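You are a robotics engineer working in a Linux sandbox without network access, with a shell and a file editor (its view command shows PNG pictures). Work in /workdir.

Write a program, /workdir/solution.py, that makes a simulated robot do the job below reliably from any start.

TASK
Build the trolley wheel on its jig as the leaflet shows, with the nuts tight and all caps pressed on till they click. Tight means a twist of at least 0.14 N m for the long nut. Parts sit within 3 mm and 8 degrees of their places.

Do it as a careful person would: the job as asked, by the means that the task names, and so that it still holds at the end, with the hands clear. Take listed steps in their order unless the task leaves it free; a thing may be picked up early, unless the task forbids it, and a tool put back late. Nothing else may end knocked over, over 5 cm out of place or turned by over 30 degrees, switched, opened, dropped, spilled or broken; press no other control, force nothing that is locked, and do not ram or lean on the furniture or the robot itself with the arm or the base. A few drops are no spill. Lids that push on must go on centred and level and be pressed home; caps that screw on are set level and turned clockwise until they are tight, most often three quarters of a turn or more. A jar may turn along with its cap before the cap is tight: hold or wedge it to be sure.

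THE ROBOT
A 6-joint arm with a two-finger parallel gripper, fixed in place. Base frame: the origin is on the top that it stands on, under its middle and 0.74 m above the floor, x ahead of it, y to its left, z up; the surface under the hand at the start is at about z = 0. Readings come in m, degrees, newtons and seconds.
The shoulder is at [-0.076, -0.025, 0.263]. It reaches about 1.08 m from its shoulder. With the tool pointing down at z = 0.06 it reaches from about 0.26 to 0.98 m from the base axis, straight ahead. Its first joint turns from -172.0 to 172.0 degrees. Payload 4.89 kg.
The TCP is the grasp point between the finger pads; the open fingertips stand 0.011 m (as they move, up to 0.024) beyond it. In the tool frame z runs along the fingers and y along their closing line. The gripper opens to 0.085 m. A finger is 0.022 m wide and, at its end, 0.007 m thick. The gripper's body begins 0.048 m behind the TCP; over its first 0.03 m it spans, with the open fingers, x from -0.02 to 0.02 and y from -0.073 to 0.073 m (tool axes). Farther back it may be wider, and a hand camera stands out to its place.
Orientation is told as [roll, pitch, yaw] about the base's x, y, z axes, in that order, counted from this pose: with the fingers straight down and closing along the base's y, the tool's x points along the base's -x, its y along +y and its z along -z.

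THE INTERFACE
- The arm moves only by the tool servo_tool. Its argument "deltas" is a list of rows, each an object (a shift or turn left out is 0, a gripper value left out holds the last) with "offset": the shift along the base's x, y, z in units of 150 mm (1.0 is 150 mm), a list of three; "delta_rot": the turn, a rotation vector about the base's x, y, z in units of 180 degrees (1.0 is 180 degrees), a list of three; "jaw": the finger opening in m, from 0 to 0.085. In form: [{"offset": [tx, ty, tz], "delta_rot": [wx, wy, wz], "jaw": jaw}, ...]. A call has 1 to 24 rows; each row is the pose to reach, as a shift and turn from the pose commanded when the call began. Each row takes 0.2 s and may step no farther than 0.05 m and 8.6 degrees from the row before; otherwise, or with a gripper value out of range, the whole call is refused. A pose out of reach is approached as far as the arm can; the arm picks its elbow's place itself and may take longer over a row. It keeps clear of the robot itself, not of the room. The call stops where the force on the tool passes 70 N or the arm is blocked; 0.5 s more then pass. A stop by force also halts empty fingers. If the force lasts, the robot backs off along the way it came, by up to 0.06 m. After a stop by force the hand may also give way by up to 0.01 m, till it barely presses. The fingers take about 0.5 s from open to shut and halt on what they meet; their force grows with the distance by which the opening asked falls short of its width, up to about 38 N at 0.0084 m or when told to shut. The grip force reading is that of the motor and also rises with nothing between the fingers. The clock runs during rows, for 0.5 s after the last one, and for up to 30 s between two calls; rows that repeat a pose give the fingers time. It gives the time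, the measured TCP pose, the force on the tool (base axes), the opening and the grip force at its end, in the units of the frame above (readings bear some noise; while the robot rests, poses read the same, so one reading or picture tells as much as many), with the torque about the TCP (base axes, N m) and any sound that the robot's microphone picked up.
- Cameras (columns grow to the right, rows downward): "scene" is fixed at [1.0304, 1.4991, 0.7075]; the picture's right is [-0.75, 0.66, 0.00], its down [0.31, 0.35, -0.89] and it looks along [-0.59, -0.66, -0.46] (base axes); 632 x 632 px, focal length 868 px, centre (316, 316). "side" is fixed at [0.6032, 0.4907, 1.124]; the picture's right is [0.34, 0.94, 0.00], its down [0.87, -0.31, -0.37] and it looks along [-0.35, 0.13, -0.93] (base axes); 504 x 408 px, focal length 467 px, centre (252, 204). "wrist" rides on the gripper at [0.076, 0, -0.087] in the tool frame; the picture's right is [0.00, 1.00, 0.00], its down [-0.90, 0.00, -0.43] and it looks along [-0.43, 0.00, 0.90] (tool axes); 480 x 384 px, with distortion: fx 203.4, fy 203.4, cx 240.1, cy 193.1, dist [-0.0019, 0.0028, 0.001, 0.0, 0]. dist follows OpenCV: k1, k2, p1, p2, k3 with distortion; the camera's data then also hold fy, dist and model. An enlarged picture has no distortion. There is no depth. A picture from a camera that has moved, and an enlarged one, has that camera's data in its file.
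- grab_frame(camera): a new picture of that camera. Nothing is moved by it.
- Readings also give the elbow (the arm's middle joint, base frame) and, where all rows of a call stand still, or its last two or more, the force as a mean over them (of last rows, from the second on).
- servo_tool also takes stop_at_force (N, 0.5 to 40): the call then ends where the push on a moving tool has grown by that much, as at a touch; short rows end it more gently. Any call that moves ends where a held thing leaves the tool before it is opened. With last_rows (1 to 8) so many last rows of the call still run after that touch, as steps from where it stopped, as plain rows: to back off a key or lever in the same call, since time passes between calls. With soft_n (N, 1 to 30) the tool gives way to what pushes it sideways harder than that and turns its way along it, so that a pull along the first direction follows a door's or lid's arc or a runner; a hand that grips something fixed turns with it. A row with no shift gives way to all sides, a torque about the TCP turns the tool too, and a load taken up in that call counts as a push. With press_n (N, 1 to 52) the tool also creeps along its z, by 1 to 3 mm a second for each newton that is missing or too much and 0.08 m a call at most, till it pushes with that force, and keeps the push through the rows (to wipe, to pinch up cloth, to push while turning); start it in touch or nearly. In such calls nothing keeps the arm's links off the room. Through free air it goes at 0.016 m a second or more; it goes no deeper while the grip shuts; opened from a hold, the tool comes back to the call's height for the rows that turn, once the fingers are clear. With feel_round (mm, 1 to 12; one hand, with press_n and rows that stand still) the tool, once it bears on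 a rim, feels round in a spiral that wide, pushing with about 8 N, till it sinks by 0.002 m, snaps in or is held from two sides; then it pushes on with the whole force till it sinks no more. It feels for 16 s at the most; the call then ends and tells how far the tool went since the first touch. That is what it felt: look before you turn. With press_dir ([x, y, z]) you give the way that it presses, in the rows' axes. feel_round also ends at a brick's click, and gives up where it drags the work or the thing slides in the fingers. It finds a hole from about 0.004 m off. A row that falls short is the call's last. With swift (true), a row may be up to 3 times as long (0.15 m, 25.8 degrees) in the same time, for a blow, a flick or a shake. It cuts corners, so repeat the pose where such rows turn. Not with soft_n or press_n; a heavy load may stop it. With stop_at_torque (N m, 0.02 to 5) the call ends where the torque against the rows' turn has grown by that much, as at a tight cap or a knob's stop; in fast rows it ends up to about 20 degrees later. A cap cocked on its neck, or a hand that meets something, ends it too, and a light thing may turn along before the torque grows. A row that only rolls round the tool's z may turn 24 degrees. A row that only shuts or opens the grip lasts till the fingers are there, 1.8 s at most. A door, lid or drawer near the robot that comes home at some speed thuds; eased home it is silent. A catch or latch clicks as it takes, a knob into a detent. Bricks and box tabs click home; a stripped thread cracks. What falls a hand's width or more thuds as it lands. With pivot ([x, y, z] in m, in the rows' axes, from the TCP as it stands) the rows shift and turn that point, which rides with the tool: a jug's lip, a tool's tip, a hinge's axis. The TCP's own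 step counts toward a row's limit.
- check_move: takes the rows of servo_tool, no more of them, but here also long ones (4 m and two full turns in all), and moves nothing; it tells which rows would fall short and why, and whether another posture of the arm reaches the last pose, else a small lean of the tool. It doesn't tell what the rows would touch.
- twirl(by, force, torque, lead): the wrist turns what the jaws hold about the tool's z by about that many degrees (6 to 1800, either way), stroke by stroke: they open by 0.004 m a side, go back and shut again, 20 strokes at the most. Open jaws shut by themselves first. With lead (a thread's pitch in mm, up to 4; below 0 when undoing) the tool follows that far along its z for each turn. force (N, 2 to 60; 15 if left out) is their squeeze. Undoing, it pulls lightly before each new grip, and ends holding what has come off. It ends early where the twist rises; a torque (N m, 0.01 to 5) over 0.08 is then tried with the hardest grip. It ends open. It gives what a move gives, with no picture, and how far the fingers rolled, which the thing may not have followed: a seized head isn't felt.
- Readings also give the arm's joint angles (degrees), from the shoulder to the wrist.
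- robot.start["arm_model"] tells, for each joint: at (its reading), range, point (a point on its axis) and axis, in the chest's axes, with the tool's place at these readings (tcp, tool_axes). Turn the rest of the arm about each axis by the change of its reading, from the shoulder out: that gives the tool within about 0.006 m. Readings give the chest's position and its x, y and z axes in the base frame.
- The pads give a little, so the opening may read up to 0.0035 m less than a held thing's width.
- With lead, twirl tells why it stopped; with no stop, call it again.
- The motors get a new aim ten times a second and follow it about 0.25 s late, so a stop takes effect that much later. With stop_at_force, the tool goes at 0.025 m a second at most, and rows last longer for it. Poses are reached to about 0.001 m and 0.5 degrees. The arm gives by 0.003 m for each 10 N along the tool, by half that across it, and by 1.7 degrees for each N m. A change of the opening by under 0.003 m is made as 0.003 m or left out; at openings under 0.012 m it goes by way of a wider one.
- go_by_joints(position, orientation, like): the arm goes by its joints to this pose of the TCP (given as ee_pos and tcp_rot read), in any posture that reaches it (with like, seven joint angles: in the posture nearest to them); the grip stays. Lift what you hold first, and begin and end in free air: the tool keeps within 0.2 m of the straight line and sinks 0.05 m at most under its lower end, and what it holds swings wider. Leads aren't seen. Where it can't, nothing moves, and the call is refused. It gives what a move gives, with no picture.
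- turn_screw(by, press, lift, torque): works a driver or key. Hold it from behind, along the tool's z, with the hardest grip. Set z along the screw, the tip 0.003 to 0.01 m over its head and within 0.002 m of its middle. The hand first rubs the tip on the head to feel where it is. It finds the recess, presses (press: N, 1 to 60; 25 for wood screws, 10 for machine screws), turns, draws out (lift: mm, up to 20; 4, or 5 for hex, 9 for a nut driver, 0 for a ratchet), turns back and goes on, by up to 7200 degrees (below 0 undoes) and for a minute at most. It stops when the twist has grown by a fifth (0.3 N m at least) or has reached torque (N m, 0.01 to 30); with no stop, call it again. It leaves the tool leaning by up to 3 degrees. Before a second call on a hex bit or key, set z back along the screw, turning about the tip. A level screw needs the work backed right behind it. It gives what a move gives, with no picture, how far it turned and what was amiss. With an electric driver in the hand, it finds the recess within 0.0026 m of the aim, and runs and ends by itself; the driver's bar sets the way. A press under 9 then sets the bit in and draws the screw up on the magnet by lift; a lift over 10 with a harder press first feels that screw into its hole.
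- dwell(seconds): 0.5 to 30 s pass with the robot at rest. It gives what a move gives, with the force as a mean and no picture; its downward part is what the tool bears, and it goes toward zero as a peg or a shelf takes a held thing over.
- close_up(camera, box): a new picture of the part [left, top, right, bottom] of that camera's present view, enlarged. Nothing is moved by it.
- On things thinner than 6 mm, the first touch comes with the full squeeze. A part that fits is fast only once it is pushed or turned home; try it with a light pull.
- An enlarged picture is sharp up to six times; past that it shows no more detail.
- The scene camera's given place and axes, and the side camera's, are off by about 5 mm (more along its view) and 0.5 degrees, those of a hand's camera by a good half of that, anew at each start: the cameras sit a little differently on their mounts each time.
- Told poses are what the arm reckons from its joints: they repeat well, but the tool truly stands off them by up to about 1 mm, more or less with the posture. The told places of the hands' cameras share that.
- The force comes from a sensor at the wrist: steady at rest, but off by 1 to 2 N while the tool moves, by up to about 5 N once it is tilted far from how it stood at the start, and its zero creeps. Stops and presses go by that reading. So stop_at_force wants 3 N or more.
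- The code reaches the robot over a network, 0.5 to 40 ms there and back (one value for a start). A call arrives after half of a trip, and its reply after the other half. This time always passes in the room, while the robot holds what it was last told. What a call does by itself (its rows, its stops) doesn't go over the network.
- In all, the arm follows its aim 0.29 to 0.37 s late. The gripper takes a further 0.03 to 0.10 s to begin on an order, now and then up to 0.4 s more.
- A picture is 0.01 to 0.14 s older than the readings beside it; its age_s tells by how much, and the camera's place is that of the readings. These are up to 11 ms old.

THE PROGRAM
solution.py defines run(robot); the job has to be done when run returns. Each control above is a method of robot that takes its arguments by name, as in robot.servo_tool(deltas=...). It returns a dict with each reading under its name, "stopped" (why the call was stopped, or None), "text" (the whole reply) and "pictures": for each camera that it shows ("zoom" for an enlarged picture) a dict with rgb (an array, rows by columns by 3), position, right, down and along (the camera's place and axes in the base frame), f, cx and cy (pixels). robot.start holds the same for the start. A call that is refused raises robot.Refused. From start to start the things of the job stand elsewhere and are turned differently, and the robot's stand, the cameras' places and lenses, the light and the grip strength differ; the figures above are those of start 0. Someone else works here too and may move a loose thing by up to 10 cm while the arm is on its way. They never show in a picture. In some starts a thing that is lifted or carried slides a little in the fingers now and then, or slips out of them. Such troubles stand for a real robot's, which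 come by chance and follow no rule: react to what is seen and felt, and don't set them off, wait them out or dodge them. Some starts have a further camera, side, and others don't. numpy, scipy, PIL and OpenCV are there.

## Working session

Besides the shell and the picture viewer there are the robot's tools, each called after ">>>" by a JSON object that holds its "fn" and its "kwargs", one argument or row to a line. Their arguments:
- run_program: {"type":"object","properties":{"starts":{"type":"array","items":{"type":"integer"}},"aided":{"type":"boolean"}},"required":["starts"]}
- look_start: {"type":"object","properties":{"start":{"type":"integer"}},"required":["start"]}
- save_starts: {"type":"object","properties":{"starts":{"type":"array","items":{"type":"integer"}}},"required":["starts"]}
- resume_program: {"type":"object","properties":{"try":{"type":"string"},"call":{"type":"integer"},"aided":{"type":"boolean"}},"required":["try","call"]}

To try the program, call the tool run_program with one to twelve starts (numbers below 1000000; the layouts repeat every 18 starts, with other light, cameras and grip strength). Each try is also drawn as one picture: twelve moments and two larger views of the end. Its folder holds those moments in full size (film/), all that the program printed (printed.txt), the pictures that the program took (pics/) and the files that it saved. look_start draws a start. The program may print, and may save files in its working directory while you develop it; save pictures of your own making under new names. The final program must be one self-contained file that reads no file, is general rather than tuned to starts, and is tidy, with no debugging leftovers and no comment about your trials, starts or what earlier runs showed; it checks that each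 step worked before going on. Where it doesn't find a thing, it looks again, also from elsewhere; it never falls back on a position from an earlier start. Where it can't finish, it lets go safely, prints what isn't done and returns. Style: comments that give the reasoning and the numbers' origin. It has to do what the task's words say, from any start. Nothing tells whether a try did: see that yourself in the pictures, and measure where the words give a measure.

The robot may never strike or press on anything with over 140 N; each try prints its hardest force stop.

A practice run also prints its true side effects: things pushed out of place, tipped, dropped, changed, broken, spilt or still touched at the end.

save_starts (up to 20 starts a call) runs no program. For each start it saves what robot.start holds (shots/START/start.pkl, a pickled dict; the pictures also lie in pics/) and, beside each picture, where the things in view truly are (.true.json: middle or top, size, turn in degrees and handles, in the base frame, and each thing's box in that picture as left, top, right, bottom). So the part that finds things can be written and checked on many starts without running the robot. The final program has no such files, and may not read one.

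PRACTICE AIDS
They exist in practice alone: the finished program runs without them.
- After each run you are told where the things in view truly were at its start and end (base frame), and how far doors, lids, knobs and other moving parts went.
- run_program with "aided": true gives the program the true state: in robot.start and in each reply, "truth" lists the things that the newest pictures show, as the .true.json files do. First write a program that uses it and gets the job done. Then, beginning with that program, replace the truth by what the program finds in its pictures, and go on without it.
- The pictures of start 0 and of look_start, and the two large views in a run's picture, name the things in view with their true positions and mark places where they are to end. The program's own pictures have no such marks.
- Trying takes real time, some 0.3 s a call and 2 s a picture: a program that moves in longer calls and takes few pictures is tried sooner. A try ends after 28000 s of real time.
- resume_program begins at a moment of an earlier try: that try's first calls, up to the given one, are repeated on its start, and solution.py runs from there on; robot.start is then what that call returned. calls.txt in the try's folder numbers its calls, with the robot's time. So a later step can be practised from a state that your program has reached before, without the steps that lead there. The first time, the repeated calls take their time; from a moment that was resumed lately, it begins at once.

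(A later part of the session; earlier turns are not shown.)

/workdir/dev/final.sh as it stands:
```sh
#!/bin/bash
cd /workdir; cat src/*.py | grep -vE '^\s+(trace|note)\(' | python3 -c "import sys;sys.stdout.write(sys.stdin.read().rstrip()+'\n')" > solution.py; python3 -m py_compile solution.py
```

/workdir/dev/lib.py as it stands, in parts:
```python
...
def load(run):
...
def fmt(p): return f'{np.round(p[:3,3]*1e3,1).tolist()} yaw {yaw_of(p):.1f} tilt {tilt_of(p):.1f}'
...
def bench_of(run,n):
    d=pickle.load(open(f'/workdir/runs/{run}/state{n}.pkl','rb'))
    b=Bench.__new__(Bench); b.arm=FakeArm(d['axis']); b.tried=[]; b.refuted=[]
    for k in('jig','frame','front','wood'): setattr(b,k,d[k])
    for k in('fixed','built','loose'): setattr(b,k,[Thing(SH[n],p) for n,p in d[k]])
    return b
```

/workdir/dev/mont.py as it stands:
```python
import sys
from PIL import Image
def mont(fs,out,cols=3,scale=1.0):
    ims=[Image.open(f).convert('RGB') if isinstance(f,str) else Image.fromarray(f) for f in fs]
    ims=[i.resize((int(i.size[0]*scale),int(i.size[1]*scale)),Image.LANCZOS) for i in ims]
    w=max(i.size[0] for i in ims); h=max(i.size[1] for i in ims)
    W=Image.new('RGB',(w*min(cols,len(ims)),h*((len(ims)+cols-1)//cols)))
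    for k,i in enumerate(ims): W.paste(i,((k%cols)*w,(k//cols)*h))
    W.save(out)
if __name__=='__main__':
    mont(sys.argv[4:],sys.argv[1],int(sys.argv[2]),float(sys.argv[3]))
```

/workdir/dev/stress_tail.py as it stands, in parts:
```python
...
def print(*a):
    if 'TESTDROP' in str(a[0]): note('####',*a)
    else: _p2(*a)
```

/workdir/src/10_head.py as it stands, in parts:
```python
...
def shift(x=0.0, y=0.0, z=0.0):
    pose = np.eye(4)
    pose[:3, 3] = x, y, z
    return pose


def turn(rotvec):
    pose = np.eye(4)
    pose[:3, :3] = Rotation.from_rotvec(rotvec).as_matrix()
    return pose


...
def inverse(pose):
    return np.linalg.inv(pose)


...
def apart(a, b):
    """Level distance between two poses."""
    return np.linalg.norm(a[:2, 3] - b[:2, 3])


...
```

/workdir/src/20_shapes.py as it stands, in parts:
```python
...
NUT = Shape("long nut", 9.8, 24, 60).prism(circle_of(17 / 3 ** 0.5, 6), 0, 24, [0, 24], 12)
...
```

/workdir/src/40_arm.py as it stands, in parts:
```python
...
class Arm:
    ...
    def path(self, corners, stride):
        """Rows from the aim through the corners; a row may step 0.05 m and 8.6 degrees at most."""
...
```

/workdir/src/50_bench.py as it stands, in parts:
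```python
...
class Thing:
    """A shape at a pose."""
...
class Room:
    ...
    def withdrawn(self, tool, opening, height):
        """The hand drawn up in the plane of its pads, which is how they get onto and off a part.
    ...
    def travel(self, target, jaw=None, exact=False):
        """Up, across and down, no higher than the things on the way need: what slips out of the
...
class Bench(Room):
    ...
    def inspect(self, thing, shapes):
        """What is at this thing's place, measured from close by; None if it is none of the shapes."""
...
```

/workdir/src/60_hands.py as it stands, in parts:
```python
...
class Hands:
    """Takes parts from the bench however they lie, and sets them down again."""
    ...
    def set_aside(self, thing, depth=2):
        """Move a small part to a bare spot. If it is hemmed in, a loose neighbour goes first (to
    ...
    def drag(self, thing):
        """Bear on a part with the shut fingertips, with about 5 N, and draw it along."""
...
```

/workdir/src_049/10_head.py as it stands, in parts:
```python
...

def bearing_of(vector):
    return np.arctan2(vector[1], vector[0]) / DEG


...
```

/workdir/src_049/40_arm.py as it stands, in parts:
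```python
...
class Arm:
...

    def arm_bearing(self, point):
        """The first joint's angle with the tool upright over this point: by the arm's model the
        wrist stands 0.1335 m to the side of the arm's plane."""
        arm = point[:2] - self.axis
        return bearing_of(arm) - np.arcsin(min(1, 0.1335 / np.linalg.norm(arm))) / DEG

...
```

>>> {"fn": "run_program", "kwargs": {
  "starts": [45,46,47,48,49,50,51,52,53,54,55,56]
}}

```text
start 45: the program crashed; ended at 4 s after 7 calls; force stops 0; side effects: none; picture: runs/050_start45/film.png
truly, at the start (base frame, m): studded hub middle [0.101, 0.705, 0.031], turned 101.0 degrees; sealed bearing middle [0.384, 0.522, 0.004], turned -55.0 degrees; sealed bearing middle [0.238, 0.403, 0.004], turned -179.0 degrees; spacer tube middle [0.087, 0.44, 0.009], turned 31.0 degrees; rim half middle [0.111, 0.886, 0.009], turned 102.0 degrees; rim half middle [0.354, 0.877, 0.009], turned -142.0 degrees; solid tyre middle [0.138, 0.252, 0.025], turned 88.0 degrees; flat washer middle [0.367, 0.653, 0.019], turned 90.0 degrees; flat washer middle [0.319, 0.653, 0.019], turned 90.0 degrees; flat washer middle [0.271, 0.653, 0.019], turned 90.0 degrees; flat washer middle [0.223, 0.653, 0.019], turned 90.0 degrees; long nut middle [0.133, 0.611, 0.009], turned -46.0 degrees; stud cap middle [0.305, 0.48, 0.009], turned 91.0 degrees; long nut middle [0.305, 0.531, 0.009], turned -44.0 degrees; stud cap middle [0.305, 0.575, 0.009], turned -149.0 degrees; long nut middle [0.385, 0.336, 0.009], turned 18.0 degrees
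truly, at the end (base frame, m): studded hub middle [0.101, 0.705, 0.031], turned 101.0 degrees; sealed bearing middle [0.384, 0.522, 0.004], turned -55.0 degrees; sealed bearing middle [0.238, 0.403, 0.004], turned -179.0 degrees; spacer tube middle [0.087, 0.44, 0.009], turned 31.0 degrees; rim half middle [0.111, 0.886, 0.009], turned 102.0 degrees; rim half middle [0.354, 0.877, 0.009], turned -142.0 degrees; solid tyre middle [0.138, 0.252, 0.025], turned 88.0 degrees; flat washer middle [0.367, 0.653, 0.019], turned 90.0 degrees; flat washer middle [0.319, 0.653, 0.019], turned 90.0 degrees; flat washer middle [0.271, 0.653, 0.019], turned 90.0 degrees; flat washer middle [0.223, 0.653, 0.019], turned 90.0 degrees; long nut middle [0.133, 0.611, 0.009], turned -46.0 degrees; stud cap middle [0.305, 0.48, 0.009], turned 91.0 degrees; long nut middle [0.305, 0.531, 0.009], turned -44.0 degrees; stud cap middle [0.305, 0.575, 0.009], turned -149.0 degrees; long nut middle [0.385, 0.336, 0.009], turned 18.0 degrees
Traceback (most recent call last):
  File "solution.py", line 1939, in run
    job = begin(arm)
  File "solution.py", line 1930, in begin
    return Job(arm)
  File "solution.py", line 1656, in __init__
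    self.arm, self.bench = arm, Bench(arm)
                                ~~~~~^^^^^
  File "solution.py", line 1025, in __init__
    super().__init__(arm, calibrate(arm, find_jig(arm)))
                                         ~~~~~~~~^^^^^
  File "solution.py", line 731, in find_jig
    pose, match = best_fit(close, JIG, [better @ spin(angle) for angle in range(0, 90, 5)], 0.02,
                  ~~~~~~~~^^^^^^^^^^^^^^^^^^^^^^^^^^^^^^^^^^^^^^^^^^^^^^^^^^^^^^^^^^^^^^^^^^^^^^^
  File "solution.py", line 457, in best_fit
    fits = [refine(view, shape, start, freedom, others) for start in search(view, shape, guesses, span, slides, others)]
                                                                     ~~~~~~^^^^^^^^^^^^^^^^^^^^^^^^^^^^^^^^^^^^^^^^^^^^
  File "solution.py", line 420, in search
    best = [fine for pose in best for fine in search(view, shape, [pose], 2.5 * stride, ways, others, 1)]
                                              ~~~~~~^^^^^^^^^^^^^^^^^^^^^^^^^^^^^^^^^^^^^^^^^^^^^^^^^^^^
  File "solution.py", line 407, in search
    slides = np.stack(np.meshgrid(line, line), -1).reshape(-1, 2) @ np.array(axes)
             ~~~~~~~~~~~~~~~~~~~~~~~~~~~~~~~~~~~~~~~~~~~~~~~~~~~~~^~~~~~~~~~~~~~~~
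ValueError: matmul: Input operand 1 does not have enough dimensions (has 0, gufunc core with signature (n?,k),(k,m?)->(n?,m?) requires 1)

start 46: the program crashed; ended at 6 s after 7 calls; force stops 0; side effects: none; picture: runs/050_start46/film.png
truly, at the start (base frame, m): studded hub middle [0.092, 0.696, 0.031], turned -8.0 degrees; sealed bearing middle [0.363, 0.584, 0.004], turned -87.0 degrees; sealed bearing middle [0.072, 0.395, 0.004], turned 158.0 degrees; spacer tube middle [0.409, 0.392, 0.009], turned -164.0 degrees; rim half middle [0.08, 0.91, 0.009], turned 119.0 degrees; rim half middle [0.322, 0.946, 0.009], turned 33.0 degrees; solid tyre middle [0.286, 0.174, 0.025], turned 85.0 degrees; flat washer middle [0.367, 0.653, 0.019], turned 90.0 degrees; flat washer middle [0.319, 0.653, 0.019], turned 90.0 degrees; flat washer middle [0.271, 0.653, 0.019], turned 90.0 degrees; flat washer middle [0.223, 0.653, 0.019], turned 90.0 degrees; long nut middle [0.134, 0.589, 0.009], turned 58.0 degrees; stud cap middle [0.281, 0.385, 0.009], turned 105.0 degrees; long nut middle [0.316, 0.538, 0.009], turned 125.0 degrees; stud cap middle [0.192, 0.405, 0.009], turned 29.0 degrees; long nut middle [0.091, 0.547, 0.009], turned 69.0 degrees
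truly, at the end (base frame, m): studded hub middle [0.092, 0.696, 0.031], turned -8.0 degrees; sealed bearing middle [0.363, 0.584, 0.004], turned -87.0 degrees; sealed bearing middle [0.072, 0.395, 0.004], turned 158.0 degrees; spacer tube middle [0.409, 0.392, 0.009], turned -164.0 degrees; rim half middle [0.08, 0.91, 0.009], turned 119.0 degrees; rim half middle [0.322, 0.946, 0.009], turned 33.0 degrees; solid tyre middle [0.286, 0.174, 0.025], turned 85.0 degrees; flat washer middle [0.367, 0.653, 0.019], turned 90.0 degrees; flat washer middle [0.319, 0.653, 0.019], turned 90.0 degrees; flat washer middle [0.271, 0.653, 0.019], turned 90.0 degrees; flat washer middle [0.223, 0.653, 0.019], turned 90.0 degrees; long nut middle [0.134, 0.589, 0.009], turned 58.0 degrees; stud cap middle [0.281, 0.385, 0.009], turned 105.0 degrees; long nut middle [0.316, 0.538, 0.009], turned 125.0 degrees; stud cap middle [0.192, 0.405, 0.009], turned 29.0 degrees; long nut middle [0.091, 0.547, 0.009], turned 69.0 degrees
Traceback (most recent call last):
  File "solution.py", line 1939, in run
    job = begin(arm)
  File "solution.py", line 1930, in begin
    return Job(arm)
  File "solution.py", line 1656, in __init__
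    self.arm, self.bench = arm, Bench(arm)
                                ~~~~~^^^^^
  File "solution.py", line 1025, in __init__
    super().__init__(arm, calibrate(arm, find_jig(arm)))
                                         ~~~~~~~~^^^^^
  File "solution.py", line 731, in find_jig
    pose, match = best_fit(close, JIG, [better @ spin(angle) for angle in range(0, 90, 5)], 0.02,
                  ~~~~~~~~^^^^^^^^^^^^^^^^^^^^^^^^^^^^^^^^^^^^^^^^^^^^^^^^^^^^^^^^^^^^^^^^^^^^^^^
  File "solution.py", line 457, in best_fit
    fits = [refine(view, shape, start, freedom, others) for start in search(view, shape, guesses, span, slides, others)]
                                                                     ~~~~~~^^^^^^^^^^^^^^^^^^^^^^^^^^^^^^^^^^^^^^^^^^^^
  File "solution.py", line 420, in search
    best = [fine for pose in best for fine in search(view, shape, [pose], 2.5 * stride, ways, others, 1)]
                                              ~~~~~~^^^^^^^^^^^^^^^^^^^^^^^^^^^^^^^^^^^^^^^^^^^^^^^^^^^^
  File "solution.py", line 407, in search
    slides = np.stack(np.meshgrid(line, line), -1).reshape(-1, 2) @ np.array(axes)
             ~~~~~~~~~~~~~~~~~~~~~~~~~~~~~~~~~~~~~~~~~~~~~~~~~~~~~^~~~~~~~~~~~~~~~
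ValueError: matmul: Input operand 1 does not have enough dimensions (has 0, gufunc core with signature (n?,k),(k,m?)->(n?,m?) requires 1)

start 47: the program crashed; ended at 6 s after 7 calls; force stops 0; side effects: none; picture: runs/050_start47/film.png
truly, at the start (base frame, m): 
truly, at the end (base frame, m): 
Traceback (most recent call last):
  File "solution.py", line 1939, in run
    job = begin(arm)
  File "solution.py", line 1930, in begin
    return Job(arm)
  File "solution.py", line 1656, in __init__
    self.arm, self.bench = arm, Bench(arm)
                                ~~~~~^^^^^
  File "solution.py", line 1025, in __init__
    super().__init__(arm, calibrate(arm, find_jig(arm)))
                                         ~~~~~~~~^^^^^
  File "solution.py", line 731, in find_jig
    pose, match = best_fit(close, JIG, [better @ spin(angle) for angle in range(0, 90, 5)], 0.02,
                  ~~~~~~~~^^^^^^^^^^^^^^^^^^^^^^^^^^^^^^^^^^^^^^^^^^^^^^^^^^^^^^^^^^^^^^^^^^^^^^^
  File "solution.py", line 457, in best_fit
    fits = [refine(view, shape, start, freedom, others) for start in search(view, shape, guesses, span, slides, others)]
                                                                     ~~~~~~^^^^^^^^^^^^^^^^^^^^^^^^^^^^^^^^^^^^^^^^^^^^
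  File "solution.py", line 420, in search
    best = [fine for pose in best for fine in search(view, shape, [pose], 2.5 * stride, ways, others, 1)]
                                              ~~~~~~^^^^^^^^^^^^^^^^^^^^^^^^^^^^^^^^^^^^^^^^^^^^^^^^^^^^
  File "solution.py", line 407, in search
    slides = np.stack(np.meshgrid(line, line), -1).reshape(-1, 2) @ np.array(axes)
             ~~~~~~~~~~~~~~~~~~~~~~~~~~~~~~~~~~~~~~~~~~~~~~~~~~~~~^~~~~~~~~~~~~~~~
ValueError: matmul: Input operand 1 does not have enough dimensions (has 0, gufunc core with signature (n?,k),(k,m?)->(n?,m?) requires 1)

start 48: the program crashed; ended at 5 s after 7 calls; force stops 0; side effects: none; picture: runs/050_start48/film.png
truly, at the start (base frame, m): 
truly, at the end (base frame, m): 
Traceback (most recent call last):
  File "solution.py", line 1939, in run
    job = begin(arm)
  File "solution.py", line 1930, in begin
    return Job(arm)
  File "solution.py", line 1656, in __init__
    self.arm, self.bench = arm, Bench(arm)
                                ~~~~~^^^^^
  File "solution.py", line 1025, in __init__
    super().__init__(arm, calibrate(arm, find_jig(arm)))
                                         ~~~~~~~~^^^^^
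  File "solution.py", line 731, in find_jig
    pose, match = best_fit(close, JIG, [better @ spin(angle) for angle in range(0, 90, 5)], 0.02,
                  ~~~~~~~~^^^^^^^^^^^^^^^^^^^^^^^^^^^^^^^^^^^^^^^^^^^^^^^^^^^^^^^^^^^^^^^^^^^^^^^
  File "solution.py", line 457, in best_fit
    fits = [refine(view, shape, start, freedom, others) for start in search(view, shape, guesses, span, slides, others)]
                                                                     ~~~~~~^^^^^^^^^^^^^^^^^^^^^^^^^^^^^^^^^^^^^^^^^^^^
  File "solution.py", line 420, in search
    best = [fine for pose in best for fine in search(view, shape, [pose], 2.5 * stride, ways, others, 1)]
                                              ~~~~~~^^^^^^^^^^^^^^^^^^^^^^^^^^^^^^^^^^^^^^^^^^^^^^^^^^^^
  File "solution.py", line 407, in search
    slides = np.stack(np.meshgrid(line, line), -1).reshape(-1, 2) @ np.array(axes)
             ~~~~~~~~~~~~~~~~~~~~~~~~~~~~~~~~~~~~~~~~~~~~~~~~~~~~~^~~~~~~~~~~~~~~~
ValueError: matmul: Input operand 1 does not have enough dimensions (has 0, gufunc core with signature (n?,k),(k,m?)->(n?,m?) requires 1)

start 49: the program crashed; ended at 5 s after 7 calls; force stops 0; side effects: none; picture: runs/050_start49/film.png
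truly, at the start (base frame, m): 
truly, at the end (base frame, m): 
Traceback (most recent call last):
  File "solution.py", line 1939, in run
    job = begin(arm)
  File "solution.py", line 1930, in begin
    return Job(arm)
  File "solution.py", line 1656, in __init__
    self.arm, self.bench = arm, Bench(arm)
                                ~~~~~^^^^^
  File "solution.py", line 1025, in __init__
    super().__init__(arm, calibrate(arm, find_jig(arm)))
                                         ~~~~~~~~^^^^^
  File "solution.py", line 731, in find_jig
    pose, match = best_fit(close, JIG, [better @ spin(angle) for angle in range(0, 90, 5)], 0.02,
                  ~~~~~~~~^^^^^^^^^^^^^^^^^^^^^^^^^^^^^^^^^^^^^^^^^^^^^^^^^^^^^^^^^^^^^^^^^^^^^^^
  File "solution.py", line 457, in best_fit
    fits = [refine(view, shape, start, freedom, others) for start in search(view, shape, guesses, span, slides, others)]
                                                                     ~~~~~~^^^^^^^^^^^^^^^^^^^^^^^^^^^^^^^^^^^^^^^^^^^^
  File "solution.py", line 420, in search
    best = [fine for pose in best for fine in search(view, shape, [pose], 2.5 * stride, ways, others, 1)]
                                              ~~~~~~^^^^^^^^^^^^^^^^^^^^^^^^^^^^^^^^^^^^^^^^^^^^^^^^^^^^
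  File "solution.py", line 407, in search
    slides = np.stack(np.meshgrid(line, line), -1).reshape(-1, 2) @ np.array(axes)
             ~~~~~~~~~~~~~~~~~~~~~~~~~~~~~~~~~~~~~~~~~~~~~~~~~~~~~^~~~~~~~~~~~~~~~
ValueError: matmul: Input operand 1 does not have enough dimensions (has 0, gufunc core with signature (n?,k),(k,m?)->(n?,m?) requires 1)

start 50: the program crashed; ended at 5 s after 7 calls; force stops 0; side effects: none; picture: runs/050_start50/film.png
truly, at the start (base frame, m): 
truly, at the end (base frame, m): 
Traceback (most recent call last):
  File "solution.py", line 1939, in run
    job = begin(arm)
  File "solution.py", line 1930, in begin
    return Job(arm)
  File "solution.py", line 1656, in __init__
    self.arm, self.bench = arm, Bench(arm)
                                ~~~~~^^^^^
  File "solution.py", line 1025, in __init__
    super().__init__(arm, calibrate(arm, find_jig(arm)))
                                         ~~~~~~~~^^^^^
  File "solution.py", line 731, in find_jig
    pose, match = best_fit(close, JIG, [better @ spin(angle) for angle in range(0, 90, 5)], 0.02,
                  ~~~~~~~~^^^^^^^^^^^^^^^^^^^^^^^^^^^^^^^^^^^^^^^^^^^^^^^^^^^^^^^^^^^^^^^^^^^^^^^
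  File "solution.py", line 457, in best_fit
    fits = [refine(view, shape, start, freedom, others) for start in search(view, shape, guesses, span, slides, others)]
                                                                     ~~~~~~^^^^^^^^^^^^^^^^^^^^^^^^^^^^^^^^^^^^^^^^^^^^
  File "solution.py", line 420, in search
    best = [fine for pose in best for fine in search(view, shape, [pose], 2.5 * stride, ways, others, 1)]
                                              ~~~~~~^^^^^^^^^^^^^^^^^^^^^^^^^^^^^^^^^^^^^^^^^^^^^^^^^^^^
  File "solution.py", line 407, in search
    slides = np.stack(np.meshgrid(line, line), -1).reshape(-1, 2) @ np.array(axes)
             ~~~~~~~~~~~~~~~~~~~~~~~~~~~~~~~~~~~~~~~~~~~~~~~~~~~~~^~~~~~~~~~~~~~~~
ValueError: matmul: Input operand 1 does not have enough dimensions (has 0, gufunc core with signature (n?,k),(k,m?)->(n?,m?) requires 1)

start 51: the program crashed; ended at 5 s after 7 calls; force stops 0; side effects: none; picture: runs/050_start51/film.png
truly, at the start (base frame, m): 
truly, at the end (base frame, m): 
Traceback (most recent call last):
  File "solution.py", line 1939, in run
    job = begin(arm)
  File "solution.py", line 1930, in begin
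    return Job(arm)
  File "solution.py", line 1656, in __init__
    self.arm, self.bench = arm, Bench(arm)
                                ~~~~~^^^^^
  File "solution.py", line 1025, in __init__
    super().__init__(arm, calibrate(arm, find_jig(arm)))
                                         ~~~~~~~~^^^^^
  File "solution.py", line 731, in find_jig
    pose, match = best_fit(close, JIG, [better @ spin(angle) for angle in range(0, 90, 5)], 0.02,
                  ~~~~~~~~^^^^^^^^^^^^^^^^^^^^^^^^^^^^^^^^^^^^^^^^^^^^^^^^^^^^^^^^^^^^^^^^^^^^^^^
  File "solution.py", line 457, in best_fit
    fits = [refine(view, shape, start, freedom, others) for start in search(view, shape, guesses, span, slides, others)]
                                                                     ~~~~~~^^^^^^^^^^^^^^^^^^^^^^^^^^^^^^^^^^^^^^^^^^^^
  File "solution.py", line 420, in search
    best = [fine for pose in best for fine in search(view, shape, [pose], 2.5 * stride, ways, others, 1)]
                                              ~~~~~~^^^^^^^^^^^^^^^^^^^^^^^^^^^^^^^^^^^^^^^^^^^^^^^^^^^^
  File "solution.py", line 407, in search
    slides = np.stack(np.meshgrid(line, line), -1).reshape(-1, 2) @ np.array(axes)
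             ~~~~~~~~~~~~~~~~~~~~~~~~~~~~~~~~~~~~~~~~~~~~~~~~~~~~~^~~~~~~~~~~~~~~~
ValueError: matmul: Input operand 1 does not have enough dimensions (has 0, gufunc core with signature (n?,k),(k,m?)->(n?,m?) requires 1)

start 52: the program crashed; ended at 4 s after 7 calls; force stops 0; side effects: none; picture: runs/050_start52/film.png
truly, at the start (base frame, m): 
truly, at the end (base frame, m): 
Traceback (most recent call last):
  File "solution.py", line 1939, in run
    job = begin(arm)
  File "solution.py", line 1930, in begin
    return Job(arm)
  File "solution.py", line 1656, in __init__
    self.arm, self.bench = arm, Bench(arm)
                                ~~~~~^^^^^
  File "solution.py", line 1025, in __init__
    super().__init__(arm, calibrate(arm, find_jig(arm)))
                                         ~~~~~~~~^^^^^
  File "solution.py", line 731, in find_jig
    pose, match = best_fit(close, JIG, [better @ spin(angle) for angle in range(0, 90, 5)], 0.02,
                  ~~~~~~~~^^^^^^^^^^^^^^^^^^^^^^^^^^^^^^^^^^^^^^^^^^^^^^^^^^^^^^^^^^^^^^^^^^^^^^^
  File "solution.py", line 457, in best_fit
    fits = [refine(view, shape, start, freedom, others) for start in search(view, shape, guesses, span, slides, others)]
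                                                                     ~~~~~~^^^^^^^^^^^^^^^^^^^^^^^^^^^^^^^^^^^^^^^^^^^^
  File "solution.py", line 420, in search
    best = [fine for pose in best for fine in search(view, shape, [pose], 2.5 * stride, ways, others, 1)]
                                              ~~~~~~^^^^^^^^^^^^^^^^^^^^^^^^^^^^^^^^^^^^^^^^^^^^^^^^^^^^
  File "solution.py", line 407, in search
    slides = np.stack(np.meshgrid(line, line), -1).reshape(-1, 2) @ np.array(axes)
             ~~~~~~~~~~~~~~~~~~~~~~~~~~~~~~~~~~~~~~~~~~~~~~~~~~~~~^~~~~~~~~~~~~~~~
ValueError: matmul: Input operand 1 does not have enough dimensions (has 0, gufunc core with signature (n?,k),(k,m?)->(n?,m?) requires 1)

start 53: the program crashed; ended at 4 s after 7 calls; force stops 0; side effects: none; picture: runs/050_start53/film.png
truly, at the start (base frame, m): 
truly, at the end (base frame, m): 
Traceback (most recent call last):
  File "solution.py", line 1939, in run
    job = begin(arm)
  File "solution.py", line 1930, in begin
    return Job(arm)
  File "solution.py", line 1656, in __init__
    self.arm, self.bench = arm, Bench(arm)
                                ~~~~~^^^^^
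  File "solution.py", line 1025, in __init__
    super().__init__(arm, calibrate(arm, find_jig(arm)))
                                         ~~~~~~~~^^^^^
  File "solution.py", line 731, in find_jig
    pose, match = best_fit(close, JIG, [better @ spin(angle) for angle in range(0, 90, 5)], 0.02,
                  ~~~~~~~~^^^^^^^^^^^^^^^^^^^^^^^^^^^^^^^^^^^^^^^^^^^^^^^^^^^^^^^^^^^^^^^^^^^^^^^
  File "solution.py", line 457, in best_fit
    fits = [refine(view, shape, start, freedom, others) for start in search(view, shape, guesses, span, slides, others)]
                                                                     ~~~~~~^^^^^^^^^^^^^^^^^^^^^^^^^^^^^^^^^^^^^^^^^^^^
  File "solution.py", line 420, in search
    best = [fine for pose in best for fine in search(view, shape, [pose], 2.5 * stride, ways, others, 1)]
                                              ~~~~~~^^^^^^^^^^^^^^^^^^^^^^^^^^^^^^^^^^^^^^^^^^^^^^^^^^^^
  File "solution.py", line 407, in search
    slides = np.stack(np.meshgrid(line, line), -1).reshape(-1, 2) @ np.array(axes)
             ~~~~~~~~~~~~~~~~~~~~~~~~~~~~~~~~~~~~~~~~~~~~~~~~~~~~~^~~~~~~~~~~~~~~~
ValueError: matmul: Input operand 1 does not have enough dimensions (has 0, gufunc core with signature (n?,k),(k,m?)->(n?,m?) requires 1)

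start 54: the program crashed; ended at 5 s after 7 calls; force stops 0; side effects: none; picture: runs/050_start54/film.png
truly, at the start (base frame, m): 
truly, at the end (base frame, m): 
Traceback (most recent call last):
  File "solution.py", line 1939, in run
    job = begin(arm)
  File "solution.py", line 1930, in begin
    return Job(arm)
  File "solution.py", line 1656, in __init__
    self.arm, self.bench = arm, Bench(arm)
                                ~~~~~^^^^^
  File "solution.py", line 1025, in __init__
    super().__init__(arm, calibrate(arm, find_jig(arm)))
                                         ~~~~~~~~^^^^^
  File "solution.py", line 731, in find_jig
    pose, match = best_fit(close, JIG, [better @ spin(angle) for angle in range(0, 90, 5)], 0.02,
                  ~~~~~~~~^^^^^^^^^^^^^^^^^^^^^^^^^^^^^^^^^^^^^^^^^^^^^^^^^^^^^^^^^^^^^^^^^^^^^^^
  File "solution.py", line 457, in best_fit
    fits = [refine(view, shape, start, freedom, others) for start in search(view, shape, guesses, span, slides, others)]
                                                                     ~~~~~~^^^^^^^^^^^^^^^^^^^^^^^^^^^^^^^^^^^^^^^^^^^^
  File "solution.py", line 420, in search
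    best = [fine for pose in best for fine in search(view, shape, [pose], 2.5 * stride, ways, others, 1)]
                                              ~~~~~~^^^^^^^^^^^^^^^^^^^^^^^^^^^^^^^^^^^^^^^^^^^^^^^^^^^^
  File "solution.py", line 407, in search
    slides = np.stack(np.meshgrid(line, line), -1).reshape(-1, 2) @ np.array(axes)
             ~~~~~~~~~~~~~~~~~~~~~~~~~~~~~~~~~~~~~~~~~~~~~~~~~~~~~^~~~~~~~~~~~~~~~
ValueError: matmul: Input operand 1 does not have enough dimensions (has 0, gufunc core with signature (n?,k),(k,m?)->(n?,m?) requires 1)

start 55: the program crashed; ended at 5 s after 7 calls; force stops 0; side effects: none; picture: runs/050_start55/film.png
truly, at the start (base frame, m): 
truly, at the end (base frame, m): 
Traceback (most recent call last):
  File "solution.py", line 1939, in run
    job = begin(arm)
  File "solution.py", line 1930, in begin
    return Job(arm)
  File "solution.py", line 1656, in __init__
    self.arm, self.bench = arm, Bench(arm)
                                ~~~~~^^^^^
  File "solution.py", line 1025, in __init__
    super().__init__(arm, calibrate(arm, find_jig(arm)))
                                         ~~~~~~~~^^^^^
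  File "solution.py", line 731, in find_jig
    pose, match = best_fit(close, JIG, [better @ spin(angle) for angle in range(0, 90, 5)], 0.02,
                  ~~~~~~~~^^^^^^^^^^^^^^^^^^^^^^^^^^^^^^^^^^^^^^^^^^^^^^^^^^^^^^^^^^^^^^^^^^^^^^^
  File "solution.py", line 457, in best_fit
    fits = [refine(view, shape, start, freedom, others) for start in search(view, shape, guesses, span, slides, others)]
                                                                     ~~~~~~^^^^^^^^^^^^^^^^^^^^^^^^^^^^^^^^^^^^^^^^^^^^
  File "solution.py", line 420, in search
    best = [fine for pose in best for fine in search(view, shape, [pose], 2.5 * stride, ways, others, 1)]
                                              ~~~~~~^^^^^^^^^^^^^^^^^^^^^^^^^^^^^^^^^^^^^^^^^^^^^^^^^^^^
  File "solution.py", line 407, in search
    slides = np.stack(np.meshgrid(line, line), -1).reshape(-1, 2) @ np.array(axes)
             ~~~~~~~~~~~~~~~~~~~~~~~~~~~~~~~~~~~~~~~~~~~~~~~~~~~~~^~~~~~~~~~~~~~~~
ValueError: matmul: Input operand 1 does not have enough dimensions (has 0, gufunc core with signature (n?,k),(k,m?)->(n?,m?) requires 1)

start 56: the program crashed; ended at 6 s after 7 calls; force stops 0; side effects: none; picture: runs/050_start56/film.png
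truly, at the start (base frame, m): 
truly, at the end (base frame, m): 
Traceback (most recent call last):
  File "solution.py", line 1939, in run
    job = begin(arm)
  File "solution.py", line 1930, in begin
    return Job(arm)
  File "solution.py", line 1656, in __init__
    self.arm, self.bench = arm, Bench(arm)
                                ~~~~~^^^^^
  File "solution.py", line 1025, in __init__
    super().__init__(arm, calibrate(arm, find_jig(arm)))
                                         ~~~~~~~~^^^^^
  File "solution.py", line 731, in find_jig
    pose, match = best_fit(close, JIG, [better @ spin(angle) for angle in range(0, 90, 5)], 0.02,
                  ~~~~~~~~^^^^^^^^^^^^^^^^^^^^^^^^^^^^^^^^^^^^^^^^^^^^^^^^^^^^^^^^^^^^^^^^^^^^^^^
  File "solution.py", line 457, in best_fit
    fits = [refine(view, shape, start, freedom, others) for start in search(view, shape, guesses, span, slides, others)]
                                                                     ~~~~~~^^^^^^^^^^^^^^^^^^^^^^^^^^^^^^^^^^^^^^^^^^^^
  File "solution.py", line 420, in search
    best = [fine for pose in best for fine in search(view, shape, [pose], 2.5 * stride, ways, others, 1)]
                                              ~~~~~~^^^^^^^^^^^^^^^^^^^^^^^^^^^^^^^^^^^^^^^^^^^^^^^^^^^^
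  File "solution.py", line 407, in search
    slides = np.stack(np.meshgrid(line, line), -1).reshape(-1, 2) @ np.array(axes)
             ~~~~~~~~~~~~~~~~~~~~~~~~~~~~~~~~~~~~~~~~~~~~~~~~~~~~~^~~~~~~~~~~~~~~~
ValueError: matmul: Input operand 1 does not have enough dimensions (has 0, gufunc core with signature (n?,k),(k,m?)->(n?,m?) requires 1)
```

```bash
cd /workdir && sed -i 's/2.5 \* stride, ways, others, 1)/2.5 * stride, axes, others, 1)/' src/30_view.py && dev/final.sh && diff <(cat src_049/*.py | sed 's/bearing_of(/heading(/g; s/arm_bearing(/plane_yaw(/g') <(cat src/*.py) | grep '^[<>]' | grep -vE '^> *("""|$)' | cut -c1-150 | sed -n '14,200p'; grep -n "\bheading\b" solution.py | grep -v "heading("
```

```text
< def search(view, shape, guesses, span, ways=(X, Y), others=(), count=3):
<     """The poses whose edges lie best on the picture's, each guess being slid along two ways."""
> def search(view, shape, guesses, span, axes=(X, Y), others=(), count=3):
<     slides = np.stack(np.meshgrid(line, line), -1).reshape(-1, 2) @ np.array(ways)
>     slides = np.stack(np.meshgrid(line, line), -1).reshape(-1, 2) @ np.array(axes)
<         best = [fine for pose in best for fine in search(view, shape, [pose], 2.5 * stride, ways, others, 1)]
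>         best = [fine for pose in best for fine in search(view, shape, [pose], 2.5 * stride, axes, others, 1)]
<     second, match = best_fit(views[1], shape, [pose], 0.01, ALL_WAYS, others, (sight, 0.25 * aside / np.linalg.norm(aside)))
>     aside *= 0.25 / np.linalg.norm(aside)  # across both lines of sight it is off far less
>     second, match = best_fit(views[1], shape, [pose], 0.01, ALL_WAYS, others, (sight, aside))
<     to, and the z of its front. They are the pads, their backs, linkage, body, camera and wrist.
>     to, and the z of its front. The sizes are from the gripper's data and from pictures of it.
<     return np.array([(-0.011, 0.011, inner, outer + 0.007, tips), (-0.0075, 0.0075, inner, outer + 0.0135, tips - 0.005),
<                      (-0.014, 0.014, inner, outer + 0.032, tips - 0.038), (-0.02, 0.02, -0.073, 0.073, -0.048),
<                      (-0.045, 0.045, -0.073, 0.073, -0.078), (0.045, 0.1, -0.025, 0.025, -0.068),
<                      (-0.06, 0.06, -0.06, 0.06, -0.15)])
>     return np.array([(-0.011, 0.011, inner, outer + 0.007, tips),  # pads
>                      (-0.0075, 0.0075, inner, outer + 0.0135, tips - 0.005),  # their backs
>                      (-0.014, 0.014, inner, outer + 0.032, tips - 0.038),  # linkage
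>                      (-0.02, 0.02, -0.073, 0.073, -0.048), (-0.045, 0.045, -0.073, 0.073, -0.078),  # body
>                      (0.045, 0.1, -0.025, 0.025, -0.068),  # camera
>                      (-0.06, 0.06, -0.06, 0.06, -0.15)])  # wrist
<         self.fixed, self.built, self.loose = [Thing(JIG, jig), Thing(STAND, np.eye(4))], [], []
>         self.fixed = [Thing(JIG, jig), Thing(STAND, np.eye(4))]  # then the rack and the leaflet
>         self.built, self.loose = [], []
>     @property
>     def things(self):
>         return self.fixed + self.built + self.loose
<         return [thing for thing in self.fixed + self.built + self.loose if thing is not without
>         return [thing for thing in self.things if thing is not without
<         return np.any([points[..., 2] < 0] + [shape.contains(apply(inverse(pose), points))
<                        for shape, pose in self.near(np.zeros(3), 2, without) if shape is not LEAFLET], 0)
>         inside = [thing.shape.contains(apply(inverse(thing.pose), points))
>                   for thing in self.things if thing is not without and thing.shape is not LEAFLET]
>         return np.any([points[..., 2] < 0, *inside], 0)
<         steps = (tool @ shift(z=-distance) for distance in np.arange(height / -tool[2, 2], 0.4, 0.01))
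<         return next(back for back in steps if not self.roofs(apply(back, hand)))
>         steps = [tool @ shift(z=height / tool[2, 2] - farther) for farther in np.arange(0, 0.3, 0.01)]
>         return next((back for back in steps if not self.roofs(apply(back, hand))), steps[0])
<                 # A grasp that is wanted a second time has failed before, so another is to be preferred.
<                 cost += 6 * sum(np.linalg.norm((tool - option.tool)[:3, 3]) < 0.006 and abs(tool[:, 1] @ option.tool[:, 1]) > 0.95
<                                 for tool in self.tried if option.part)
>                 if option.part:  # a grasp that is wanted a second time has failed, so another is better
>                     cost += 6 * sum(np.linalg.norm((tool - option.tool)[:3, 3]) < 0.006
>                                     and abs(tool[:, 1] @ option.tool[:, 1]) > 0.95 for tool in self.tried)
<         while queue:
>         while queue:  # the clearance is slow to work out, so only the leading option gets it
<         points = np.vstack([thing.skin for thing in self.near(target[:3, 3], 2)])
>         points = np.vstack([thing.skin for thing in self.things])
< # How far each shape may be tilted before it looks the same again, or at all.
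< TILTS = {NUT: 90, SPACER: 90, BEARING: 90, WASHER: 60, STUD_CAP: 180, HUB_CAP: 180, HUB: 60, DOME: 60, DISH: 60, TYRE: 60}
> # How far each shape may be found tilted: propped on something, on its side or on its head.
> TILTS = dict.fromkeys(LOOKS, 60) | {NUT: 90, SPACER: 90, BEARING: 90, STUD_CAP: 180, HUB_CAP: 180}
<             patches[np.linalg.norm((view.on_level(view.project(grid), 0.05) - self.jig[:3, 3])[..., :2], axis=-1) < 0.058] = 0
>             from_jig = view.on_level(view.project(grid), 0.05) - self.jig[:3, 3]
>             patches[np.linalg.norm(from_jig[..., :2], axis=-1) < 0.058] = 0
<             if LOOKS[thing.shape][0] == colour and np.linalg.norm(np.cross(thing.middle - eye, sight)) < 0.9 * thing.shape.size:
>             beside = np.linalg.norm(np.cross(thing.middle - eye, sight))
>             if LOOKS[thing.shape][0] == colour and beside < 0.9 * thing.shape.size:
<         for yaw in range(0, 360, 60) if len(self.built) > 2 else ():
<             option = self.choose([Option(abs(aside), tool_pose(apply(self.frame @ spin(yaw + aside), [-0.16, 0, 0.15]),
<                                                                yaw_of(self.frame) + yaw + aside, 30)) for aside in (0, -20, 20)])
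>         leaning = tool_pose([-0.16, 0, 0.15], 0, 30)
>         for yaw in range(0, 360, 60) if len(self.built) > 2 else ():  # from the lower rim half on
>             option = self.choose([Option(abs(off), self.frame @ spin(yaw + off) @ leaning) for off in (0, -20, 20)])
<         for least, tools in ((0.35, self.outlooks(((0, 1), (0.3, 1), (-0.15, 1), (-0.1, -1), (0.1, -1), (0.3, -1)))),
<                              (0.12, self.outlooks(((0.2, -1), (0, -1), (-0.05, 1), (0.15, 1), (0.4, 1)))), (0.12, self.peeks())):
>         rounds = ((0.35, self.outlooks(((0, 1), (0.3, 1), (-0.15, 1), (-0.1, -1), (0.1, -1), (0.3, -1)))),
>                   (0.12, self.outlooks(((0.2, -1), (0, -1), (-0.05, 1), (0.15, 1), (0.4, 1)))),
>                   (0.12, self.peeks()))
>         for least, tools in rounds:
<         lanes = [Thing(DISH, shift(*place)) for other in self.loose if other.shape is DISH for place in self.lane(other).places]
<         points = np.vstack([other.skin[::3, :2] for other in self.near(spots[0], 2) + lanes if other.shape is not STAND])
>         taken = self.things + [Thing(DISH, shift(*place)) for other in self.loose if other.shape is DISH
>                                for place in self.lane(other).places]
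>         points = np.vstack([other.skin[::3, :2] for other in taken if other.shape is not STAND])
<                 cost = 3 * by_ends + abs(lean) / 8 + abs(slide) / 2 + (5 - depth) * (1 if by_ends else 2) + spreads[spread]
<                 options.append(Option(cost, tips_at(point, heading(axis) + yaw, lean, width), width + spread, width, thing))
>                 tool = tips_at(point, heading(axis) + yaw, lean, width)
>                 cost = (8 - depth if by_ends else 10 - 2 * depth) + abs(lean) / 8 + abs(slide) / 2 + spreads[spread]
>                 options.append(Option(cost, tool, width + spread, width, thing))
<             arm.call("servo_tool", deltas=arm.rows([pressed := raised(arm.pose, -0.01 if shape is WASHER else -0.0025)] * 2))
>             pressed = raised(arm.pose, -0.01 if shape is WASHER else -0.0025)
>             arm.call("servo_tool", deltas=arm.rows([pressed] * 2))
<         points, middle = apply(start, np.vstack([held.skin, hand_points(self.width, self.width)])), apply(start, held.middle)
<         height, way = 0.028, np.zeros(2)
>         points = apply(start, np.vstack([held.skin, hand_points(self.width, self.width)]))
>         middle, way = apply(start, held.middle), np.zeros(2)
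>         height = clear = 0.028  # over the rack's posts and the small parts
<             way = max(way, away * ((over[:, :2] @ away).max() - (under[:, :2] @ away).min() + 0.022), key=np.linalg.norm)
<         arm.go([raised(start, height), shift(*way, height) @ start, shift(*way, 0.028) @ start], stride=0.012)
>             overhang = (over[:, :2] @ away).max() - (under[:, :2] @ away).min()
>             way = max(way, away * (overhang + 0.022), key=np.linalg.norm)
>         arm.go([raised(start, height), shift(*way, height) @ start, shift(*way, clear) @ start], stride=0.012)
<         note("   held d", np.round(arm.pose[:3, :3].T @ (apply(pose, shape.middle) - apply(expected, shape.middle)) * 1e3, 1),
<              "rot", np.round(arm.pose[:3, :3].T @ step_between(expected, pose)[3:] / DEG, 1), "w %.1f" % (arm.opening * 1e3))
>         note("   held d", np.round(arm.pose[:3, :3].T @ (apply(pose, shape.middle) - apply(expected, shape.middle)) * 1e3, 1), "rot", np.round(arm.p
<         except Trouble:
>         except Trouble:  # what is felt but not seen is still set down
>         snug = hold._replace(spread=6, yaws=hold.yaws if thing.shape is NUT else range(0, 360, 5))
<             option = (self.bench.choose(grasps(thing, (0, -30, 25, 38, -50), (0, -4, 4, -8, 8), hold), thing) or self.bench.choose(
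<                 grasps(thing, slides=range(-8, 9), hold=hold._replace(spread=6, yaws=range(0, 360, 5))
<                        if thing.shape is not NUT else hold._replace(spread=6)), thing))
>             option = (self.bench.choose(grasps(thing, (0, -30, 25, 38, -50), (0, -4, 4, -8, 8), hold), thing)
>                       or self.bench.choose(grasps(thing, slides=range(-8, 9), hold=snug), thing))
<         hurdles = cKDTree(points[points[:, 2] > middle[2] - 0.005] * [1, 1, 0.3])
<         ways_out = np.pad(circle_of(0.025, 24), ((0, 0), (0, 4)))
<         return max(ways_out, key=lambda way: hurdles.query(np.linspace(middle, middle + 2 * way[:3], 8) * [1, 1, 0.3])[0].sum())
>         squash = [1, 1, 0.3]  # what hangs overhead hinders the hand, too
>         hurdles = cKDTree(points[points[:, 2] > middle[2] - 0.005] * squash)
>         return max(np.pad(circle_of(0.025, 24), ((0, 0), (0, 4))),
>                    key=lambda way: hurdles.query(np.linspace(middle, middle + 2 * way[:3], 8) * squash)[0].sum())
<         options = [Option(abs(lean) / 8 + np.hypot(*offset) / 2, top @ shift(*offset * MM) @ tips_at(np.zeros(3), yaw, lean, 0)
<                           @ shift(x=-0.011 * np.sign(lean)), 0, 0)
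<                    for yaw, lean, offset in product(ANY_YAW, (0, 38, -50), (np.zeros(2), *circle_of(6, 8)))]
>         options = []
>         for yaw, lean, offset in product(ANY_YAW, (0, 38, -50), (np.zeros(2), *circle_of(6, 8))):
>             tool = top @ tips_at([*offset * MM, 0], yaw, lean, 0) @ shift(x=-0.011 * np.sign(lean))
>             options.append(Option(abs(lean) / 8 + np.hypot(*offset) / 2, tool, 0, 0))
<             options = [option._replace(tool=inverse(there) @ option.tool, cost=option.cost - 20) for option in clear] + options
>             options += [option._replace(tool=inverse(there) @ option.tool, cost=option.cost - 20) for option in clear]
<                 if shape is NUT or not thing.rest:
>                 if shape is NUT or not thing.rest:  # a lying nut goes straight onto its stud
<          + [(shape, stud * MM) for shape in (WASHER, NUT, STUD_CAP) for stud in STUDS[[0, 2, 1, 3]]] + [(HUB_CAP, MIDDLE)])
>          + [(shape, stud * MM) for shape in (WASHER, NUT, STUD_CAP) for stud in STUDS[[0, 2, 1, 3]]]  # crosswise
>          + [(HUB_CAP, MIDDLE)])
<         guesses = [hub.pose] if capped else [raised(self.bench.jig, hub.pose[2, 3]) @ spin(yaw) for yaw in range(-6, 7, 2)]
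>         centred = raised(self.bench.jig, hub.pose[2, 3])
>         guesses = [hub.pose] if capped else [centred @ spin(yaw) for yaw in range(-6, 7, 2)]
<         shape, bench = step[0], self.bench
>         shape, bench, place = step[0], self.bench, self.seat(step, 0)
<         others = [thing for thing in bench.built if thing.shape is not shape or apart(thing.pose, self.seat(step, 0)) > 0.01]
>         others = [thing for thing in bench.built if thing.shape is not shape or apart(thing.pose, place) > 0.01]
<         there = (match > 0.6 and colour > 0.15 and apart(pose, self.seat(step, 0)) < 0.004 + 0.03 * shape.size
>         there = (match > 0.6 and colour > 0.15 and apart(pose, place) < 0.004 + 0.03 * shape.size
>         fingers that get 3 mm lower still have missed it."""
<         for _ in range(10):
>         for _ in range(10):  # the M8 thread takes it down by 1.25 mm a turn
<         unchecked = steps[:3]
>         unchecked = steps[:3]  # the fourth was the last to be tightened
<                 self.hands.free()
>                 with suppress(Trouble):
>                     self.hands.free()
> def begin(arm):
>     for _ in range(2):
>         try:
>             return Job(arm)
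>         except Trouble as trouble:
>             print(f"Trying again: {trouble}.")
>     return Job(arm)
<         job = Job(arm)
>         job = begin(arm)
<     with suppress(Trouble):
>     with suppress(Trouble):  # the hand ends well clear of the wheel
```

```bash
cd /workdir/dev && sleep 2; cat > t.py <<'E'
from lib import *
L=load('049_start41'); b=bench_of('049_start41',1)
k=0
for n,e in L.items():
    if e['tag']=='inspect' and k<8:
        k+=1; b.views_of=lambda *a,**kw:e['views']; b.loose=[]
        f=b.inspect(Thing(e['shape'],shift(0.003,0.002)@e['pose']),[e['shape']]); print(e['shape'].name,f and round(apart(f.pose,e['pose'])*1e3,2))
# a dry run of the edited moves with an arm that only follows
class Dry(FakeArm):
    force=np.zeros(3); camera=shift(0.076,0,-0.087)
    def move(s,c,jaw=None,stride=0.04,**o): s.path(c,stride); s.aim=s.pose=c[-1]
    def call(s,*a,**k): return {'stopped':None}
b=bench_of('049_start41',8); b.arm=Dry(b.arm.axis); h=Hands(b); h.check_hold=lambda:None; b.pin_down=lambda t:None
def grasp(t,o): b.travel(b.withdrawn(o.tool,o.opening,0.03),o.opening); b.arm.aim=b.arm.pose=o.tool; b.loose.remove(t); b.arm.held=Thing(t.shape,inverse(o.tool)@o.part.pose); h.width=b.arm.opening=o.width
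h.grasp=grasp
for p in (shift(0.2,0.405,0.0085)@turn(X*np.pi/2),shift(0.23,0.512,0.0775)@turn(X*np.pi/2)):
    t=Thing(NUT,p); b.loose.append(t)
    try: h.drag(t); print('dragged')
    except Trouble as x: print(x)
    try: print(fmt(h.set_aside(t).pose))
    except Trouble as x: print(x)
E
python3 t.py
```

```text
bearing 0.0
hub 0.0
bearing 0.0
spacer 0.0
bearing 0.0
lower rim half 0.0
lower rim half 0.0
washer 0.0
dragged
[293.4, 301.3, 7.1] yaw -15.0 tilt 90.0
dragged
[227.1, 851.2, 7.1] yaw 30.2 tilt 90.0
```

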